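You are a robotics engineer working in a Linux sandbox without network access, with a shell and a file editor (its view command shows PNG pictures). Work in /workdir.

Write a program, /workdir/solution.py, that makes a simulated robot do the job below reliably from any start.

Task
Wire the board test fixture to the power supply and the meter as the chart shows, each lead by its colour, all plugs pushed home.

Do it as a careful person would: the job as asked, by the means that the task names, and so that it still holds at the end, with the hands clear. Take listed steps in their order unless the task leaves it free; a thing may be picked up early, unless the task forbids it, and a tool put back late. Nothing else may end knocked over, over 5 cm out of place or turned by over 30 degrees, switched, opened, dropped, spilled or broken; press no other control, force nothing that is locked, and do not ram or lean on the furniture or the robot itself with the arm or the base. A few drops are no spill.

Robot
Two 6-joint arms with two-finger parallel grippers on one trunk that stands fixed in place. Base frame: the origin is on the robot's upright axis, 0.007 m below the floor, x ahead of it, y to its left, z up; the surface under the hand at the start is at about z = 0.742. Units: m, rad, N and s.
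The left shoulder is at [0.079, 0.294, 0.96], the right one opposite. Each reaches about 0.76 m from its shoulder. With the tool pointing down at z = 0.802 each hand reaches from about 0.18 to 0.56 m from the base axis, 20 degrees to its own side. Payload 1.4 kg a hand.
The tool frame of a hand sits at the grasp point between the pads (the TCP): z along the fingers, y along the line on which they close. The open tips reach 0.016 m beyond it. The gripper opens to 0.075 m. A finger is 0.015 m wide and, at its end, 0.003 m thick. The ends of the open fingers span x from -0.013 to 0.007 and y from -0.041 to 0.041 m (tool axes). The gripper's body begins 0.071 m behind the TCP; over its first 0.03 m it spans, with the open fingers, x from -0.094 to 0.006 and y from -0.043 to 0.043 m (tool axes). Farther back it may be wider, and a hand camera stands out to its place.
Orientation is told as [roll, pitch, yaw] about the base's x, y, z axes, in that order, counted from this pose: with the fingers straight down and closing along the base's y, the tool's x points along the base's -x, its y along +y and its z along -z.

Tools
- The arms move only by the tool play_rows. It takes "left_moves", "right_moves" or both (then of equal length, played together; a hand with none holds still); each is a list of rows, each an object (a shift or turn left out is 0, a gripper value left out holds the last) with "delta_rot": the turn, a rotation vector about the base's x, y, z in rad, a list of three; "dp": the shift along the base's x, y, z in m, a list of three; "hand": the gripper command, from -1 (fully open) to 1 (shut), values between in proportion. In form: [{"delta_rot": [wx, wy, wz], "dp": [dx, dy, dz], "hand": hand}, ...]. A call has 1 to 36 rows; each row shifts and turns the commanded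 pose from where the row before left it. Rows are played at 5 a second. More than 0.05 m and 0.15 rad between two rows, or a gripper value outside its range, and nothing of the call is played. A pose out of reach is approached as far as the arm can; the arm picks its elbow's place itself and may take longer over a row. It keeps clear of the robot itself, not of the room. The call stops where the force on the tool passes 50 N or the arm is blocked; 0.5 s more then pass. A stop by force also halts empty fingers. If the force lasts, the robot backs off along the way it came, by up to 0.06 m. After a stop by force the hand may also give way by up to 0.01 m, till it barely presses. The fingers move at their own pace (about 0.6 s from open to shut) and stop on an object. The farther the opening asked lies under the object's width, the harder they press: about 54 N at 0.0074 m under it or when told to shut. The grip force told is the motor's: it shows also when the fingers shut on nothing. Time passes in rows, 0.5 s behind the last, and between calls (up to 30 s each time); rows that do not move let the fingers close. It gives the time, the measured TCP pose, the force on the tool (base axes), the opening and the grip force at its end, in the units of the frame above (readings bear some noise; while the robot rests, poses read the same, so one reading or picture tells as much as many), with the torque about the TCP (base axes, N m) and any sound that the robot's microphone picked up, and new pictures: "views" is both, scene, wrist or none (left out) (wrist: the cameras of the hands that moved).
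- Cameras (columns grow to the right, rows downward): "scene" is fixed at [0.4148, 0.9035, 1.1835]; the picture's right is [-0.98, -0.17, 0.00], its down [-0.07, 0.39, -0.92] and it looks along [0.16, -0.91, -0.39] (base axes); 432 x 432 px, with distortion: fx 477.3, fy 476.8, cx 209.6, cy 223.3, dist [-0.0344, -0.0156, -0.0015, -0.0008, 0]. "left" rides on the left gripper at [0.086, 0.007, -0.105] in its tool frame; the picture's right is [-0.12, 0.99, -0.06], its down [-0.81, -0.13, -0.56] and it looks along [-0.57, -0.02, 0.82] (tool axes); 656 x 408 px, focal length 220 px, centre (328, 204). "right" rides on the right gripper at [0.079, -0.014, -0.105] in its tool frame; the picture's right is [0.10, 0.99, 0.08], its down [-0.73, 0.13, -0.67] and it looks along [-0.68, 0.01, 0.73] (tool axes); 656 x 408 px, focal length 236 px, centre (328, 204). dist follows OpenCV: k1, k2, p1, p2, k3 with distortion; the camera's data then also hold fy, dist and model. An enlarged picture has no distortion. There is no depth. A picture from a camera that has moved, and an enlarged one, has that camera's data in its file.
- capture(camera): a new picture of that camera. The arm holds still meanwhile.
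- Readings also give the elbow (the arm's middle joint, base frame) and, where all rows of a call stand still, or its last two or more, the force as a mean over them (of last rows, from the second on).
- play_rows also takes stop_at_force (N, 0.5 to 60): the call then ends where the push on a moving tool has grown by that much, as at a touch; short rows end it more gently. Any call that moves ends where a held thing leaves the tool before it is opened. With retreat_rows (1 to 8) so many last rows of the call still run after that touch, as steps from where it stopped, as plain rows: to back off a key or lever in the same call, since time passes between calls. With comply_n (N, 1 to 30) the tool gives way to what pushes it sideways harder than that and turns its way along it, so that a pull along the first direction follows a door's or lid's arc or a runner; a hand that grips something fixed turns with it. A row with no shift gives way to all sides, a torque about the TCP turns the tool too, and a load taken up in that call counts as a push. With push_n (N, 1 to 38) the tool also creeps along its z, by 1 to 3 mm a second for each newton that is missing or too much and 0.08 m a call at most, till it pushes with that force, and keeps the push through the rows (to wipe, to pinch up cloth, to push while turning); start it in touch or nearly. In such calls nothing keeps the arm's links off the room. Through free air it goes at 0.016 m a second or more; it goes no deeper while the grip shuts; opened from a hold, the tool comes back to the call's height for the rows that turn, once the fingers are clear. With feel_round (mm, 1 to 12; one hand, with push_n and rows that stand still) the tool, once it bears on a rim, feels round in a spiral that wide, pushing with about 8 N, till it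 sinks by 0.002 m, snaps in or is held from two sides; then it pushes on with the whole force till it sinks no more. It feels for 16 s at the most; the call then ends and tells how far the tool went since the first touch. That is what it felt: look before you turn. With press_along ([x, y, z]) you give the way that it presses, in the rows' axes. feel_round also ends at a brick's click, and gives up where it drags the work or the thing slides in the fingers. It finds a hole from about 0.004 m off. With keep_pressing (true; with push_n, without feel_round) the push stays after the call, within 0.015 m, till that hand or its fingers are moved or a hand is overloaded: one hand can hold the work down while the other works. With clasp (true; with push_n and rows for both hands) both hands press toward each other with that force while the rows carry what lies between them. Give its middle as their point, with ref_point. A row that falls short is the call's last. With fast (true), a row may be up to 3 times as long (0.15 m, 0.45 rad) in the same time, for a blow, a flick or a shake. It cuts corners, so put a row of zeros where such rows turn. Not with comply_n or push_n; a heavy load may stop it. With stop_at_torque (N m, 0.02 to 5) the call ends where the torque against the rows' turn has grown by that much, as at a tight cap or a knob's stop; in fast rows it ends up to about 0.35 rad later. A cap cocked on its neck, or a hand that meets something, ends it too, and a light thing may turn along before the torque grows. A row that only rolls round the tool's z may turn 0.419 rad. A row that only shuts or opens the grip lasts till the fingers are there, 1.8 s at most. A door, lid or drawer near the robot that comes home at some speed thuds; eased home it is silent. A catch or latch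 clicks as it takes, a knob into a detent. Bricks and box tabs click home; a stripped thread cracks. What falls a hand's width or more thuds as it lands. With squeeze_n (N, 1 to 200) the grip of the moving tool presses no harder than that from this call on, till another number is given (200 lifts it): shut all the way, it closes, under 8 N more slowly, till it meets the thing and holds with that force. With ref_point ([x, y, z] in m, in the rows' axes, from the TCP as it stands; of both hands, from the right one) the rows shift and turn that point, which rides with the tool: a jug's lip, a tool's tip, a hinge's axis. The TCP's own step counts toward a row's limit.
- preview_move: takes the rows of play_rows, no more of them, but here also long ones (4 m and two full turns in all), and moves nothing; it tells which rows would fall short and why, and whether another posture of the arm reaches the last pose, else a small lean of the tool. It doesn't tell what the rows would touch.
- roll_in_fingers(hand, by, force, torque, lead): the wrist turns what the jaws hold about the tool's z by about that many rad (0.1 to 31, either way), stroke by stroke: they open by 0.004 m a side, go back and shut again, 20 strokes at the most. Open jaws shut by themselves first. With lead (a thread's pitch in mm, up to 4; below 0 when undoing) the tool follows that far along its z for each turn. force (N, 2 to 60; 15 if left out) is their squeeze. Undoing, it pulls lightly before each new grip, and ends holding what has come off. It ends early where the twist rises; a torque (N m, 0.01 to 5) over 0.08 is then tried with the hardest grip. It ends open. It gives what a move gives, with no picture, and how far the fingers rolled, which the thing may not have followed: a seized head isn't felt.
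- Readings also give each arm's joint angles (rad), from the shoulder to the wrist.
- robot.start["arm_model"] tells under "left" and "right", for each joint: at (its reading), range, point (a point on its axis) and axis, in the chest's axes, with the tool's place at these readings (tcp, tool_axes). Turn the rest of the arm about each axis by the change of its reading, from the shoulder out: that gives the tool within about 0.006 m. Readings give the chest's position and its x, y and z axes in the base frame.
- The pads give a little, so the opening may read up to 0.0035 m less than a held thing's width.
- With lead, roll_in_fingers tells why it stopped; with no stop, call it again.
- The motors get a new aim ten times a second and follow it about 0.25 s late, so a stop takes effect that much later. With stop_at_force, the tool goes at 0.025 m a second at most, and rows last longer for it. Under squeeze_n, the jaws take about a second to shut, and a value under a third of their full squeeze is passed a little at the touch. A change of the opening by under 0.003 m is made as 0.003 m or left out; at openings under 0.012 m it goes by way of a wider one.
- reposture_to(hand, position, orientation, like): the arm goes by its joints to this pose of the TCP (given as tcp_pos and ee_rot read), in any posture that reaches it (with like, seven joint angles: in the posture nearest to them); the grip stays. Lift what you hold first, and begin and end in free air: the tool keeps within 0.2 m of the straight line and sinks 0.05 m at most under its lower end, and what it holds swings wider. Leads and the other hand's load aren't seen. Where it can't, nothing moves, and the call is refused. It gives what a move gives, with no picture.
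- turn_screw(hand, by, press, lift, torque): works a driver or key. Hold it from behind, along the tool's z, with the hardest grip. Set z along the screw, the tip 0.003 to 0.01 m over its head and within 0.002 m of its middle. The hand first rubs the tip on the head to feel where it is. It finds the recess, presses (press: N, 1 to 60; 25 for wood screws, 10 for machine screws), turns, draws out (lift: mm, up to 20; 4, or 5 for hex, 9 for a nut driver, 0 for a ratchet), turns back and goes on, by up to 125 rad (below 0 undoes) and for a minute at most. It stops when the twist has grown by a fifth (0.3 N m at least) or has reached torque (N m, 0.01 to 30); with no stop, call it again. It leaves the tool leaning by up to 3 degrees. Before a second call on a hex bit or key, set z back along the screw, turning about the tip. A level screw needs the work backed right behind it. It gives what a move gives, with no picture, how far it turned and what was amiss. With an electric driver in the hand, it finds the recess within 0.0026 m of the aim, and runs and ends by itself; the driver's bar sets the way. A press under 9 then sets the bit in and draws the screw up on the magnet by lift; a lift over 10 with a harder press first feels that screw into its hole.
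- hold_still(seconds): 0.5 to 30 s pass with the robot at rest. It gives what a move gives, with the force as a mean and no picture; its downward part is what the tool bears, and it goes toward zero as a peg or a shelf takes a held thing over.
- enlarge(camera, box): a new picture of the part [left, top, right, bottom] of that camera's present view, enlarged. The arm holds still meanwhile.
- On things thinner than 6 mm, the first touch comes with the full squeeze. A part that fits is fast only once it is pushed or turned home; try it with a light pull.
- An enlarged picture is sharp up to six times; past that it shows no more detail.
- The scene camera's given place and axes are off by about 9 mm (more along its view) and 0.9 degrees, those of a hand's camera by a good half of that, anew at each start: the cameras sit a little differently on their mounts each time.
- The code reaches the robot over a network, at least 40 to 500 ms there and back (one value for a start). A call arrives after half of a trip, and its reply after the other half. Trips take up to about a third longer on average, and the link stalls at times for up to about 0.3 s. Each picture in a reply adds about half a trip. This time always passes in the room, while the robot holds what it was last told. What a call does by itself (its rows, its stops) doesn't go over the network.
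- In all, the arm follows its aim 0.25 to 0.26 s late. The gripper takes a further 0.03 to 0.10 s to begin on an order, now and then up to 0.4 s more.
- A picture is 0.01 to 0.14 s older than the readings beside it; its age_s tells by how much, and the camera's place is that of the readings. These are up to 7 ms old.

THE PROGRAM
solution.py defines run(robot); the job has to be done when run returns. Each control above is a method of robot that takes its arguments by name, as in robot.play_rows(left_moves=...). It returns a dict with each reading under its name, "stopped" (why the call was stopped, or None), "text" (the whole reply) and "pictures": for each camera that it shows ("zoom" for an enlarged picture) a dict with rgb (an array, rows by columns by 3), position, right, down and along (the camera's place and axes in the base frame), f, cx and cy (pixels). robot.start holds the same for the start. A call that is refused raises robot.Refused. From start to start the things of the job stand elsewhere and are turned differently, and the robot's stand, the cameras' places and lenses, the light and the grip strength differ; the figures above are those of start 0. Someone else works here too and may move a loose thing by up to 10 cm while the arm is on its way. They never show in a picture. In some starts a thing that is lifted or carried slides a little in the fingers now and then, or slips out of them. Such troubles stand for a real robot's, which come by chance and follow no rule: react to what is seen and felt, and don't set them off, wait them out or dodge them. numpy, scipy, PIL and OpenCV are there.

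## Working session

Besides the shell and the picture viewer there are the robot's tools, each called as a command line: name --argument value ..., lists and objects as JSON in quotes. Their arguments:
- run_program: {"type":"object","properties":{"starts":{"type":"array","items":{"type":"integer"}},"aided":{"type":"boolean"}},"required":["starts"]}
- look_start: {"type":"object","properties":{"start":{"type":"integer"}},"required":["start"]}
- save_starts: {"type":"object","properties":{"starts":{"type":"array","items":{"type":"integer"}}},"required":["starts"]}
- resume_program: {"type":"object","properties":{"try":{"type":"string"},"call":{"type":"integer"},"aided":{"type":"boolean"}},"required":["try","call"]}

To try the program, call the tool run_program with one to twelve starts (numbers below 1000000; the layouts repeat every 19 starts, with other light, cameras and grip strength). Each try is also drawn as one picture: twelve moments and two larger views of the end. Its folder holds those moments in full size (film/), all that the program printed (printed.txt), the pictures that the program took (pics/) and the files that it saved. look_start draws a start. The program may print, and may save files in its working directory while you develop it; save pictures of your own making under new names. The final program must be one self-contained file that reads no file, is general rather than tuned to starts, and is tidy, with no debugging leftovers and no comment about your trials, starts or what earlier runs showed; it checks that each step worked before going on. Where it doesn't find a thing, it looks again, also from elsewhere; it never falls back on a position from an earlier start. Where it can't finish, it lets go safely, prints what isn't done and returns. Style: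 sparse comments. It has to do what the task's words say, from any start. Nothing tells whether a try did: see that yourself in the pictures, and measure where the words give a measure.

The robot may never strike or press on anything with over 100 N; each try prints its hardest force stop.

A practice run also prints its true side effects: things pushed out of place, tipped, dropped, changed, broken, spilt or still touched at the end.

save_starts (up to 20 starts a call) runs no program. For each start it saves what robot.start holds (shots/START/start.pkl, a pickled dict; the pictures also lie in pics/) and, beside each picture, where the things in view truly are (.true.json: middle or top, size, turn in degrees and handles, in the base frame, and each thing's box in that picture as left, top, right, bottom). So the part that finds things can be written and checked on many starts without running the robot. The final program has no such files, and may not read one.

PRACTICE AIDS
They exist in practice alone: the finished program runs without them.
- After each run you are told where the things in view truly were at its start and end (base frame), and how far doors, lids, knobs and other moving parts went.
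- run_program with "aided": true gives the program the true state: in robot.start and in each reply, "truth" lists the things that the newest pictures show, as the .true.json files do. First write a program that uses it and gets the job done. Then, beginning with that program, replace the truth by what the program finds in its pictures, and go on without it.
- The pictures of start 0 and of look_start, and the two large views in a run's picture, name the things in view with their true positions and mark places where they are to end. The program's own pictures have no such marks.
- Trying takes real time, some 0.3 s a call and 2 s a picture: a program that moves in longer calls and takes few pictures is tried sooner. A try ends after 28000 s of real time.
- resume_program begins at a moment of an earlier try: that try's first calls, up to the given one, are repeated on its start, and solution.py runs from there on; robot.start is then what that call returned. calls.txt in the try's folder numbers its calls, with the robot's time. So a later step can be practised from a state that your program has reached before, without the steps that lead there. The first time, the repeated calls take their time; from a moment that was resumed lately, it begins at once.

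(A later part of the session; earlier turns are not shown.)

```bash
cd /workdir; ls; wc -l src/*; cat build.sh exp.sh; cat src/88_insert.py
```

```text
build.sh
dev
ed.py
exp.sh
lag.sh
lagstat.py
lay.py
lg.py
mon.py
pics
pics.py
runs
shots
solution.py
src
src_old1
src_old2
src_old3
src_old4
start0
t1.py
tm.py
v
    17 src/00_head.py
     2 src/01_note.py
    77 src/10_geom.py
    99 src/15_prints.py
    14 src/16_chartprint.py
    82 src/20_view.py
   167 src/30_panel.py
    83 src/35_chart.py
    90 src/38_shape.py
   159 src/40_arm.py
   139 src/45_plug.py
   213 src/50_bench.py
   274 src/60_rig.py
   112 src/70_survey.py
   240 src/75_find.py
   245 src/80_plan.py
   270 src/85_hands.py
   231 src/88_insert.py
   107 src/95_run.py
  2621 total
#!/bin/bash
# build.sh [extra dev files...] : src/*.py (+ extras) -> solution.py ; lib -> dev/sol.py
cd /workdir
python3 - "$@" <<'P'
import sys,glob
s='\n\n\n'.join(open(f).read().strip('\n') for f in sorted(glob.glob('src/*.py')))+'\n'
open('dev/sol.py','w').write(s)
for f in sys.argv[1:]: s+='\n\n'+open('dev/'+f).read()
compile(s,'solution.py','exec')
open('solution.py','w').write(s)
P
#!/bin/bash
cd /workdir; ./build.sh; (echo "import sys; sys.path.insert(0,'/workdir/dev'); sys.dont_write_bytecode=True"; echo "from dbg import *"; cat dev/$1) > solution.py
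# ---------------------------------------------------------------- plugging in

FLEX = 0.12 * MM
PUSHES = (7, 12, 17, 21, 25, 30, 35, 39)


def socket_view(rig, arm, plug):
    """A picture of the plug's socket. Where the print round it shows, the picture's pose is corrected by that."""
    panel, place = rig.bench.panels[plug.socket[0]], rig.bench.seat(plug)[:3, 3]
    view = rig.look(arm, place + 0.012 * UP, length(place - arm.true_camera(arm.q)[:3, 3]) / 0.06)
    clarity, _, pixel = register(view, panel, panel.frame(rig.bench), place, 0.012)
    view.anchored = clarity > CLEAR
    say("socket", (pixel - view.project(place)) * length(place - view.eye) / view.f, arm.side, round(clarity, 1))
    if view.anchored:
        ray = view.rays(pixel)
        view.T = pose(view.T[:3, :3], place - ray * ((place - view.eye) @ ray))
    return view


def unmoved(rig, view, plug):
    """Whether a view shows the plug's instrument in its place. If it does not, the instrument is looked for."""
    bench, panel = rig.bench, rig.bench.panels[plug.socket[0]]
    place, socket = panel.place, panel.sockets[plug.socket[1]]
    if bench.follow(view, panel, socket):
        return panel.place is place
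    for attempt in range(3):
        middle = apply(panel.frame(bench), [0, 0, 0.02])
        arm = min(rig.arms, key=lambda arm: length(arm.shoulder - middle) + bool(arm.plug))
        slant = unit(UP + rig.random.normal(0, 0.2 * attempt, 3))
        if rig.face(arm, middle + ring(0.07, 0), (0.24, 0.45), lambda directions, q: directions @ slant, 0.6):
            if bench.follow(rig.look(arm), panel, socket):
                break
    return False


def triangulate(rig, arm, home, whim):
    """Measure a plug over its socket with both cameras. Returns its pose, or None if neither shows the socket."""
    def liking(directions, q):
        alike = (directions @ unit(eyes - home[:3, 3]).T).max(axis=1)
        return rig.random.normal(0, whim, len(q)) - np.maximum(alike - 0.4, 0) - abs(directions[:, 2] - 0.6)

    plug, helper = arm.plug, rig.other(arm)
    points = home[:3, 3] + np.vstack([np.outer(np.linspace(5 * MM, plug.metal + 0.014, 12), UP), ring(0.02, 8 * MM)[::3]])
    own = socket_view(rig, arm, plug)
    tool, eyes = own.T @ inverse(arm.true_mount()), [own.eye]
    guess, ray = tool @ arm.hold, unit(home[:3, 3] - own.eye)
    guesses = [(plug, shifted(guess, ray * farther), 4 * abs(farther)) for farther in np.arange(-10, 11, 5) * MM]
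    found, proof = guess if own.anchored else None, 0.25
    while len(eyes) < 4 and proof < 0.45 and rig.face(helper, points, (0.2, 0.45), liking, 0.85):
        view = socket_view(rig, helper, plug)
        eyes.append(view.eye)
        if view.anchored:
            T = best_fit([view, own], guesses, spreads(1.5, 2.5), [0.2 * MM, 0.2 * MM if own.anchored else 3 * MM])[1]
            score = best_fit([view], [(plug, T, 0)], spreads(0.2, 0.3))[2]
            if score > proof:
                found, proof = T, score
    rig.make_way(helper, arm.balls(wound_up(arm, arm.q, arm.hold)).reshape(-1, 4), 0.03)
    if own.anchored:
        arm.hold = inverse(tool) @ found
    return found


def line_up(rig, arm, whim):
    """Bring the plug just over its socket. Returns its pose when home and now, or None if it needs another grip."""
    plug = arm.plug
    for _ in range(4):
        way, planned = insertion(rig, arm, plug, arm.hold), arm.hold
        if way is None:
            return None
        home = way[1]
        q = arm.solve(shifted(home, np.outer([0.1, 0.085, 0.07, 0.055, 0.04], UP)) @ inverse(arm.hold))
        above = next((q for q in q if arm.ease(q) > 0.06 and rig.room(arm, q) > 0.012), q[-1])
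        rig.make_way(rig.other(arm), arm.balls(np.array([above, q[-1]])).reshape(-1, 4))
        rig.travel(arm, above)
        inspect(rig, arm)
        if unmoved(rig, rig.look(arm, home[:3, 3], 2.2), plug) and shift_between(planned, arm.hold) < 4 * MM:
            rig.glide(arm, shifted(home, (plug.metal + 8 * MM) * UP) @ inverse(arm.hold), 2, 0.25)
            T = triangulate(rig, arm, home, whim)
            if T is not None:
                return home, T
    raise Trouble("could not line the plug up")


def stir(rig, arm, home, hold):
    """Circle the tip just over the panel, to move any cord off the socket."""
    tool = shifted(home, (arm.plug.metal + MM) * UP) @ inverse(hold)
    rig.glide(arm, tool)
    radii = np.minimum(np.arange(1, 31) * 0.7 * MM, 14 * MM)
    path = arm.solve(shifted(tool, rz(np.arange(30) * 35 * DEG)[..., 0] * radii[:, None]))
    path = path[(arm.ease(path) > 0.03) & (arm.leeway(np.nan_to_num(path)) > 4 * MM)]
    rig.play(arm, arm.trembling(np.vstack([path, arm.solve(tool)])))


def poise(rig, arm, home, hold):
    """Steer the tip to the very mouth of the socket. Returns the hold as seen there, and the aim's offset."""
    plug = arm.plug
    hover = shifted(home, (plug.metal + 2 * MM) * UP)
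    rig.glide(arm, hover @ inverse(hold))
    view = socket_view(rig, arm, plug)
    if view.anchored:
        guess = view.T @ inverse(arm.true_mount()) @ arm.hold
        _, T, score = best_fit([view], [(plug, guess, 0)], spreads(0.4, 0.6))
        hold = inverse(arm.tool) @ (T if score > 0.25 else guess)
    return hold, rig.settle(arm, hover @ inverse(hold), apply(hold, plug.metal * UP), 0.4 * MM, 12)


def push(rig, arm, home, hold, offset):
    """Push the plug down, harder and harder until it snaps in. Returns how far from home it then seems to be."""
    plug, tip = arm.plug, apply(hold, arm.plug.metal * UP)

    def depth():
        return apply(inverse(home) @ arm.tool, tip)[2]

    def astray():
        return length(apply(inverse(home) @ arm.tool, tip)[:2])

    def press(depths, forces):
        """The joints' aims are wound up so that the force goes straight down."""
        q = arm.solve(shifted(home, offset + np.outer(plug.metal - depths, UP)) @ inverse(hold)) + np.zeros((len(forces), 1))
        if not np.isfinite(q).all():
            raise Trouble(f"out of the {arm.side} arm's reach")
        rig.play(arm, arm.trembling(q + np.outer(forces, arm.winding(q[0], tip)), np.r_[np.ones(len(q) - 1), 0]))

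    say("hover", apply(inverse(home) @ arm.tool, tip), offset)
    if astray() > 1.5 * MM:
        return plug.metal
    plug.standing, reached, force = True, depth(), 3
    try:
        press(np.maximum(np.array([-1, 0, 1, 1, 1, 1]) * MM, reached), [0, 0, 1, 2, 3, 3])
        for force in PUSHES:
            press(min(depth() + MM, plug.metal + FLEX * force), [force - 2] + [force] * 4)
            say(force, apply(inverse(home) @ arm.tool, tip), arm.force)
            reached = min(depth() - FLEX * force, plug.metal - 0.1 * MM)
            barred = force > (15 if plug.kind == "banana" else 24) and reached < 1.5 * MM
            if "snap" in rig.heard or barred or astray() > (1.5 + 0.27 * force) * MM:
                break
    except Trouble:
        force = 0 if rig.reply["stopped"] else max(force - 5, 0)
    snapped = "snap" in rig.heard
    with contextlib.suppress(Trouble):
        press(np.linspace(depth(), reached, 6), force * np.linspace(0.9, 0, 6) ** 2)
    if snapped or "snap" in rig.heard:
        return 0.0
    hold = hold @ inverse(arm.hold)
    inspect(rig, arm)
    tip = apply(hold @ arm.hold, plug.metal * UP)
    say("after", apply(inverse(home) @ arm.tool, tip))
    return plug.metal if astray() > 4 * MM else max(plug.metal - depth(), 0.1 * MM)


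def drive_home(rig, arm, home, hold, offset):
    """Push a plug in and let go of it if it stands in its socket. Else lift it off again and return False."""
    plug = arm.plug
    proud = push(rig, arm, home, hold, offset)
    plug.standing = proud < 0.45 * plug.metal
    if plug.standing:
        plug.T, plug.home, arm.plug = shifted(home, proud * UP), proud == 0, None
        rig.grip(arm, span(plug, arm.hold) + 0.012)
        rig.withdraw(arm, 0.09)
        rig.bench.furnish()
    else:
        rig.glide(arm, shifted(home, (plug.metal + 0.01) * UP) @ inverse(hold), 0, 0.06)
    return plug.standing


def insert(rig, arm):
    """Plug in what the arm holds and let go of it. False if it takes another grip."""
    for attempt in range(4):
        ready = arm.end == "rear" and arm.hold[2, 2] > 0.6 and 4 * MM < cover_of(arm) < 20 * MM
        if ready and attempt == 0 and not arm.plug.mate.standing and insertion(rig, arm, arm.plug, arm.hold):
            dangle(rig, arm)
        lined = ready and line_up(rig, arm, 0.1 * attempt)
        if not lined:
            return False
        home, hold = lined[0], inverse(arm.tool) @ lined[1]
        if attempt % 2:
            stir(rig, arm, home, hold)
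        home = shifted(home, np.r_[rig.random.normal(0, 0.3 * MM * (attempt > 1), 2), 0])
        if drive_home(rig, arm, home, *poise(rig, arm, home, hold)):
            return True
        if attempt == 1 and arm.plug.mate.standing:
            hoist(rig, arm)
    return False


def examine(rig, plug):
    """Look whether a plug still stands in its socket, and whether it is home."""
    heights, blanks = [], 0
    for attempt in range(7):
        seat = rig.bench.seat(plug)
        home = pose(rz(heading(plug.T[:3, 1]) - np.pi / 2) @ DOWN, seat[:3, 3])
        points = home[:3, 3] + np.vstack([ring(0.011, 8 * MM)[::2], ring(0.011, 0.02)[::2]])
        slant = unit(UP - rz(2.4 * attempt) @ seat[:3, 1])
        for arm in sorted(rig.arms, key=lambda arm: length(arm.shoulder - home[:3, 3] - 0.1 * slant)):
            if rig.face(arm, points, (0.19, 0.3), lambda directions, q: directions @ slant, 0.7):
                break
        else:
            continue
        view = socket_view(rig, arm, plug)
        spread, play = spreads(np.array([0.2, 0.2, 2]), np.array([1, 1, 8])), [0.2 * MM if view.anchored else 2 * MM]
        guesses = [shifted(home, rise * plug.metal * UP) for rise in (0, 0.3, 0.6)]
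        guesses += [home @ pose(rz(roll * DEG)) for roll in (-30, 30) if plug.kind == "banana"]
        T, shown = max((plug.fit([view], guess, spread, play) for guess in guesses),
                       key=lambda fit: fit[1][0] - 8 * abs(fit[0] - home)[2, 3])
        note("examine", plug, [view], home, T, shown)
        if shown[0] * plug.purity(view, T) > 0.42:
            heights.append((T - home)[2, 3])
            plug.T = shifted(home, min(heights) * UP)
        elif view.anchored:
            blanks += 1
        else:
            unmoved(rig, rig.look(arm), plug)
        if min(heights, default=1) < MM or len(heights) > 2 or blanks > 3:
            break
    if heights or blanks > 2:
        plug.standing, plug.home = bool(heights), min(heights, default=1) < MM
    rig.bench.furnish()


def push_again(rig, plug, whim):
    """Take hold of a plug that stands proud in its socket, and push it home."""
    holds = [hold_for("rear", angle * DEG, roll) for angle in (8, 18, 28) for roll in ROLLS]
    ways = [(way[0] + rig.random.normal(0, whim), arm, hold) for arm in rig.arms for hold in holds
            for way in [insertion(rig, arm, plug, hold)] if way]
    if not ways:
        raise Trouble("no hand can get at the plug")
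    _, arm, hold = min(ways, key=lambda way: way[0])
    grasp(rig, plug, arm, "rear", hold, span(plug, hold) + 0.014)
    home = pose(plug.T[:3, :3], rig.bench.seat(plug)[:3, 3])
    hold = inverse(arm.tool) @ shifted(home, (plug.T - home)[2, 3] * UP)
    drive_home(rig, arm, home, hold, np.zeros(3))
```

```bash
cd /workdir; cat src/95_run.py; cat src/01_note.py; cat dev/full.py; cat dev/e16.py; cat dev/dbg.py
```

```text
# ---------------------------------------------------------------- the job

# A lead's first plug should go to an instrument that it can't easily drag along.
LIGHTNESS = {"supply": 0.0, "fixture": 0.05, "meter": 0.25}


def pick_up(rig, plug, whim):
    plug.grips = {(arm, "rear"): rear_grips(rig, arm, plug) for arm in rig.arms}
    if not any(plug.grips.values()):
        raise Trouble("its socket is out of reach")
    views = find(rig, plug, whim > 0)
    if not views:
        if plug.mate.standing:
            haul(rig, plug, lost=True)
        raise Trouble("could not find the plug")
    plug.tether = max(LEAD, rig.bench.stretch(plug)) + 0.04 * (not plug.mate.standing)
    plug.grips.update({(arm, "front"): front_grips(rig, arm, plug) for arm in rig.arms})
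    grip = choose_grip(rig, plug, views, whim)
    if not grip:
        if whim:
            haul(rig, plug, lost=False)
        raise Trouble("no hand can get at the plug")
    grasp(rig, plug, *grip)
    lift_off(rig, grip[0])
    if plug.mate.standing:
        hoist(rig, grip[0])


def plug_in(rig):
    """Pass the held plug between the hands until one has it from behind, and plug it in."""
    holders = []
    for _ in range(8):
        arm = next((arm for arm in rig.arms if arm.plug), None)
        arm and stage(rig, arm)
        try:
            if arm is None or insert(rig, arm):
                return
            holders.append(arm)
            if holders[-3:] == [arm] * 3:
                hoist(rig, arm)
            hand_over(rig, arm)
        except Snag:
            say("snag", 0)
            hoist(rig, arm)
    raise Trouble("the plug did not go in")


def list_plugs(rig, wiring):
    """The plugs in the order of work: the leads nearest the instruments first, each to its nearer socket first."""
    bench = rig.bench
    leads = [[Plug(colour, socket, bench.scale) for socket in sockets] for colour, sockets in wiring.items()]
    for a, b in leads:
        a.mate, b.mate = b, a
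    glimpse(rig, [a for a, _ in leads])
    for lead in leads:
        lead.sort(key=lambda plug: length((bench.seat(plug) - plug.T)[:3, 3]) + LIGHTNESS[plug.socket[0]])
    leads.sort(key=lambda lead: (lead[0].kind == "banana", abs(apply(inverse(bench.row()), lead[0].T[:3, 3])[0])))
    return [plug for lead in leads for plug in lead]


def work_on(rig, plug, whim):
    """One try at bringing a plug home."""
    stage(rig, plug)
    try:
        let_go(rig)
        if plug.standing:
            examine(rig, plug)
        if not plug.home:
            (push_again if plug.standing else pick_up)(rig, plug, whim)
            plug_in(rig)
    except Trouble as trouble:
        print(f"{plug}: {trouble}")


def wire(rig):
    plugs = rig.bench.plugs
    for turn_number in range(3):
        for plug, attempt in itertools.product(plugs, range(4)):
            if not plug.home:
                work_on(rig, plug, 0.12 * (attempt + turn_number))
        let_go(rig)
        for plug in sorted(plugs, key=lambda plug: plug.T[1, 3]):
            if plug.standing:
                examine(rig, plug)
        if all(plug.home for plug in plugs):
            return


def park(rig):
    with contextlib.suppress(Trouble):
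        let_go(rig)
    for arm in rig.arms * 2:
        with contextlib.suppress(Trouble):
            if length(arm.q - arm.rest) > 0.2:
                rig.travel(arm, arm.rest)


def run(robot):
    rig = Rig(robot)
    try:
        rig.bench.plugs = list_plugs(rig, survey(rig))
        wire(rig)
    except Trouble as trouble:
        print(f"Stopped: {trouble}")
    park(rig)
    undone = [str(plug) for plug in rig.bench.plugs if not plug.home] if rig.bench.plugs else ["all leads"]
    print("Not done: " + "; ".join(undone) if undone else "All plugs are home.")
def note(*things):
    HOOK(*things)
LIMIT=8
class Enough(Exception): pass
def run(robot):
    t0=time.time(); r=Spy(robot); rig=Rig(r); count=[0]
    def pr(*a):
        both('  !',r.n,*a); count[0]+=1
        if count[0]>=LIMIT: raise Enough()
    sol.print=pr
    try:
        rig.bench.plugs=list_plugs(rig,survey(rig)); wire(rig); park(rig)
    except Enough: pass
    except Exception: both(traceback.format_exc()[-700:])
    both('HOME',sum(p.home for p in rig.bench.plugs),'real',round(time.time()-t0)); save_rig(rig)
class Watch(Spy):
    def __getattr__(s, name):
        f=Spy.__getattr__(s,name)
        def g(**k):
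            r=f(**k)
            if name=='play_rows':
                st=[f.name for f in traceback.extract_stack()][-7:-3]
                if 'push' in st or 'press' in st or 'settle' in st: return r
                c=s.r.capture(camera='scene'); T=c['truth']; P=[np.array(t['centre']) for t in T if t['name']==s.colour+' plug']
                a=[a for a in s.rig.arms if a.plug]
                log('W',s.n,st[1],*[np.int32(p*1000) for p in P])
            return r
        return g
def prep(robot,run,n):
    rig,_=load_rig(robot,run,n); rig.robot=Watch(robot); rig.robot.n=n; rig.robot.rig=rig
    if not hasattr(rig.bench,'cords'):
        rig.bench.cords={}
        calls=[int(l.split()[0]) for l in open(f'/workdir/runs/{run}/times.txt') if 'enlarge' in l and 'glimpse' in l]
        for c,side,x in zip(calls,('left','right'),(-.33,.33)):
            v=view_of(run,c,rig,side); points,bare,maps=colour_maps(rig.bench,v,apply(rig.bench.row(),[x,0,0]),.22)
            for colour,s in maps.items(): rig.bench.cords.setdefault(colour,[]).extend(points[bare&(s>.7)&(rig.bench.inside(points)>.02)][::20])
    return rig
def run(robot):
    run,n=open('/workdir/dev/which.txt').read().split(); rig=prep(robot,run,int(n))
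    arm=[a for a in rig.arms if a.plug][0]; plug=arm.plug; rig.robot.colour=plug.colour
    dangle(rig,arm); both('spot',plug.mate.T[:3,3],{c:len(p) for c,p in rig.bench.cords.items()})
    line_up(rig,arm,0); both(hs(arm.hold)); insert.__globals__["dangle"]=lambda *a:0; insert(rig,arm); overlook(rig,open_cells(rig),plug.mate.T[:3,3])
from sol import *
import pickle, time
np.set_printoptions(precision=4, suppress=True, linewidth=200)
class Spy:
    def __init__(s, robot):
        s.r = robot; s.start = robot.start; s.Refused = robot.Refused; s.n = 0; s.truth = robot.start.get('truth'); s.all = {}; s.t = robot.start.get('t', 0); s.c = time.process_time()
    def __getattr__(s, name):
        def f(**k):
            t0 = time.time(); c0 = time.process_time(); s.n += 1; r = getattr(s.r, name)(**k)
            st = [f.name for f in traceback.extract_stack()[:-1] if f.name not in ('run', 'wire', 'work_on', 'call', 'play', 'look', '<module>', 'main', 'plug_in', 'pick_up', 'insert')][-3:]
            lag = ''
            if name == 'play_rows':
                fr = sys._getframe(2).f_locals
                if 'aims' in fr:
                    a = fr['arm']; R = Rotation.from_euler('xyz', r[a.side + '_ee_rot']).as_matrix() @ DOWN
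                    lag = f"{a.side[0]}{'*' if a.plug else ''} {len(fr['rows'])} " + str(np.int32(np.nan_to_num(a.joints(fr['aims'][fr['first'] + len(fr['rows'])]) - a.joints(pose(R, r[a.side + '_tcp_pos']))) * 1e3))
            TIMES.write(f"{s.n} {name} cpu {c0 - s.c:.1f} real {time.time() - t0:.1f} sim {r.get('t', s.t) - s.t:.1f} {'>'.join(st)} {lag}\n"); TIMES.flush(); s.t = r.get('t', s.t); s.c = time.process_time()
            if r.get('truth'):
                s.truth = r['truth']
                for t in s.truth: s.all[(t['name'], tuple(np.round(t['centre'], 2)))] = t
            x = [l for l in r['text'].split('\n') if not l.startswith(('t:', 'left_', 'right_', 'chest', 'head', 'taken', 'left joints', 'right joints')) and 'times; it has' not in l and 'stops so far' not in l]
            if x: print('   #', s.n, x)
            return r
        return f
def thing(T, name, i=0): return [t for t in T if name in t['name']][i]
def tool_at(p, yaw=0, tilt=0, lean=0): return pose(rz(yaw * DEG) @ ry(-tilt * DEG) @ rx(lean * DEG) @ DOWN, p)
def save_rig(rig, extra=None):
    r = rig.robot; rig.robot = None; sg = rig.bench.sightings; rig.bench.sightings = []; P = rig.bench.panels
    rig.bench.panels = {n: p.place for n, p in P.items()}
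    reply, rig.reply = rig.reply, {k: v for k, v in rig.reply.items() if k != 'pictures'}
    for a in rig.arms: a.lens.smooth = a.lens.rgb = None
    pickle.dump((rig, extra), open(f'rig{r.n}.pkl', 'wb')); rig.robot = r; rig.bench.sightings = sg; rig.bench.panels = P; print('saved at', r.n)
def load_rig(robot, run, n):
    rig, extra = pickle.load(open(f'/workdir/runs/{run}/rig{n}.pkl', 'rb'))
    if robot: rig.robot = Spy(robot); rig.robot.n = n
    for k, place in rig.bench.panels.items(): rig.bench.panels[k] = Panel(k); rig.bench.panels[k].place = place
    return rig, extra
def truth_map(rig, T):
    A = np.array([thing(T, n)['centre'][:2] for n in CASES]); B = np.array([rig.bench.panels[n].place[:2] for n in CASES])
    a = (A - A.mean(0)) @ [1, 1j]; b = (B - B.mean(0)) @ [1, 1j]; R = rz(np.angle((b * a.conj()).sum()))
    return pose(R, np.r_[B.mean(0), rig.bench.z] - R @ np.r_[A.mean(0), thing(T, 'fixture')['foot_top_z'][0]])
def plug_truth(rig, a, name):
    rig.robot.capture(camera=a.side)
    t = min([t for t in rig.robot.truth if name in t['name']], key=lambda t: np.linalg.norm(apply(rig.W, t['centre']) - a.tool[:3, 3]))
    print('  n', rig.robot.n, 'plug', t['centre'], 'in tool', (apply(inverse(a.tool) @ rig.W, t['centre']) * 1000).round(1), 'yaw', t['yaw'], 'tilt', t['tilt'], 'tool tilt', round(np.arccos(-a.tool[2, 2]) / DEG, 1), 'w', a.opening, 'F', a.force, rig.reply[a.side + '_grip_force'])
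    return t
def strip(v):
    import copy; v = copy.copy(v); v.side = v.arm.side; v.tool = v.arm.true_tool(v.q); v.arm = None; v.grey = v.smooth = None; return v
def unstrip(v): v.smooth = blur(np.float32(v.rgb), .7); v.grey = v.rgb.max(axis=2).astype(np.float32); return v
def tri(pairs):
    A = np.zeros((3, 3)); b = np.zeros(3)
    for v, uv in pairs:
        d = v.rays(uv); M = np.eye(3) - np.outer(d, d); A += M; b += M @ v.T[:3, 3]
    return np.linalg.solve(A, b)
def show(name, ims, cols=1):
    H = max(i.shape[0] for i in ims); W = max(i.shape[1] for i in ims)
    ims = [np.dstack([i] * 3) if i.ndim == 2 else i for i in ims]
    ims = [np.pad(np.clip(i, 0, 255).astype(np.uint8), ((0, H - i.shape[0]), (0, W - i.shape[1]), (0, 0))) for i in ims]
    while len(ims) % cols: ims.append(ims[0] * 0)
    cv2.imwrite(f'/workdir/v/{name}.png', np.vstack([np.hstack(ims[i:i + cols]) for i in range(0, len(ims), cols)])[..., ::-1])
import glob
def datas():
    for f in sorted(glob.glob('/workdir/runs/*/data.pkl')): yield f.split('/')[-2], pickle.load(open(f, 'rb'))
def rig_of(run): return load_rig(None, run, int(glob.glob(f'/workdir/runs/{run}/rig*.pkl')[0].split('rig')[-1][:-4]))[0]
def overlay(v, plug, T, size=300, out=300, T0=None):
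    k = out / size; c = v.project(apply(T, [0, 0, -.008])); im = cv2.resize(cv2.getRectSubPix(v.rgb, (size, size), tuple(np.clip(c,0,v.size-1))), (out, out), interpolation=cv2.INTER_CUBIC if k > 1 else cv2.INTER_AREA); c=np.clip(c,0,v.size-1)
    for TT, col in ((T0, (0, 0, 255)), (T, (0, 255, 0))):
        if TT is None: continue
        for u in np.int32(np.round((v.project(apply(TT, plug.outline(v, TT)[0])) - c) * k + (out - 1) / 2)):
            if 0 <= u.min() and u.max() < out: im[u[1], u[0]] = col
    return im
def lying(p, h): return pose(rz(h) @ ry(np.pi / 2), p) @ pose(p=(0, 0, .012))
WIRING={'red':[('supply','PLUS'),('fixture','PLUS')],'black':[('supply','MINUS'),('fixture','MINUS')],'white':[('supply','USB'),('fixture','CHARGE')],'yellow':[('meter','VOLTS'),('fixture','PROBE')]}
def mkplugs(rig):
    out=[]
    for c,ss in WIRING.items():
        a,b=[Plug(c,s,rig.bench.scale) for s in ss]; a.mate,b.mate=b,a; out+=[a,b]
    return out
def hs(h): return f'a{np.arctan2(h[0,2],h[2,2])/DEG:.0f} r{np.arctan2(h[1,0],h[1,1])/DEG:.0f} p{(h[:3,3]*1e3).round(1)}'
import sol
LOG=[]
def hook(name, plug, views, T0, T, shown):
    d=gap(pose(), inverse(T0)@T); print(f'  {len(LOG)} {name} {plug.colour} d',(d[:3]*1e3).round(1),(d[3:]/DEG).round(1),'q',shown.round(2))
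    LOG.append((name,plug.colour,plug.socket,[strip(v) for v in views],T0,T,shown)); pickle.dump(LOG[-1],open(f'fit{len(LOG)-1:03d}.pkl','wb'))
sol.HOOK=hook
def fits(run,sel=None,cols=6,out=210,scale=1.0):
    ims=[]
    try: scale=rig_of(run).bench.scale
    except Exception: pass
    for f in sorted(glob.glob(f'/workdir/runs/{run}/fit*.pkl')):
        if sel is not None and int(f[-7:-4]) not in sel: continue
        name,c,s,vs,T0,T,q=pickle.load(open(f,'rb')); pl=Plug(c,s,scale)
        for v in vs:
            unstrip(v); im=overlay(v,pl,T,int(min(400,.075*v.f/length(v.eye-T[:3,3]))),out)[::-1,::-1].copy(); cv2.putText(im,f'{f[-7:-4]} {name} {v.side[0]}',(2,12),0,.4,(255,255,0)); ims.append(im)
    show('a',ims,cols)
def true_plug(rig,p,pick=0):
    T=list(rig.robot.all.values()) or rig.T0; W=rig.W
    c=[t for t in rig.T0 if t['name']==p.colour+' plug' and (p.kind=='banana' or (t['size'][0]>.0142)==(p.kind=='USB'))]
    t=sorted(c,key=lambda t:t['centre'][1])[pick]; return lying(apply(W,t['centre']),(t['yaw']+90)*DEG)@pose(rz(np.pi))

import builtins, sys, traceback
VERB=open('log.txt','w') if '/runs/' in __import__('os').getcwd() or not __import__('os').getcwd().startswith('/workdir') else sys.stdout
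TIMES=open('times.txt' if VERB is not sys.stdout else '/dev/null','w')
def log(*a): builtins.print(*a,file=VERB,flush=True)
def both(*a): builtins.print(*a); log(*a)
print=log
def say(a,p,*r): log('   ',a,(np.array(p)*1e3).round(1),*r)
def stage(rig,x):
    if isinstance(x,Plug): both(f'@{rig.robot.n} t{rig.reply["t"]:.0f} {x.colour[0]}>{x.socket[0][0]}{x.socket[1]}')
    else: log(f' @{rig.robot.n}',x.side,x.end,hs(x.hold),'w',x.opening,'cover',round(cover_of(x)*1e3,1))
    save_rig(rig)
sol.say,sol.stage,sol.print=say,stage,both
import json
def picmap(run):
    calls=[l.split() for l in open(f'/workdir/runs/{run}/calls.txt') if l[:1].isdigit()]
    pc=[int(c[0]) for c in calls if c[3] in('enlarge','capture')]
    fs=sorted([f for f in glob.glob(f'/workdir/runs/{run}/pics/*.png') if '/000_' not in f],key=lambda f:int(f.split('/')[-1].split('_')[0]))
    return dict(zip(pc[-len(fs):],fs[-len(pc):]))
def rig_before(run,call):
    ns=sorted(int(f.split('rig')[-1][:-4]) for f in glob.glob(f'/workdir/runs/{run}/rig*.pkl')); return load_rig(None,run,max([n for n in ns if n<=call] or ns[:1]))[0]
def view_of(run,call,rig=None,side=None):
    rig=rig or rig_before(run,call)
    f=picmap(run)[call]; d=json.load(open(f[:-4]+'.json')); d['rgb']=cv2.imread(f)[...,::-1].copy(); v=View(d)
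    side=side or ('left' if 'left' in f else 'right' if 'right' in f else None)
    arms=[a for a in rig.arms if a.side==side] or sorted(rig.arms,key=lambda a:(a.ease(a.joints(v.read@inverse(a.mount)))<0,not a.plug))
    a=v.arm=arms[0]; v.q=a.joints(v.read@inverse(a.mount)); v.T=a.true_camera(v.q); v.balls=a.balls(v.q,fine=True); return v
def closest(rig,a,q,n=3):
    B=a.balls(q,.026); out=[]
    for name,blk in rig.space.blocks.items():
        s=Space(0); s.blocks={name:blk}; d=s.distance(B[:,:3])-B[:,3]; i=np.argmin(d); out.append((round(d[i]*1e3),str(name),int(i)-len(B)*int(i>=len(B)-11),B[i].round(3).tolist()))
    return sorted(out)[:n]
def draw_balls(v,B,col=(0,255,0)):
    im=v.rgb.copy()
    for b in B:
        z=(b[:3]-v.eye)@v.T[:3,2]
        if z>.03: cv2.circle(im,np.int32(v.project(b[:3])),int(b[3]*v.f/z),col,1)
    return im
```

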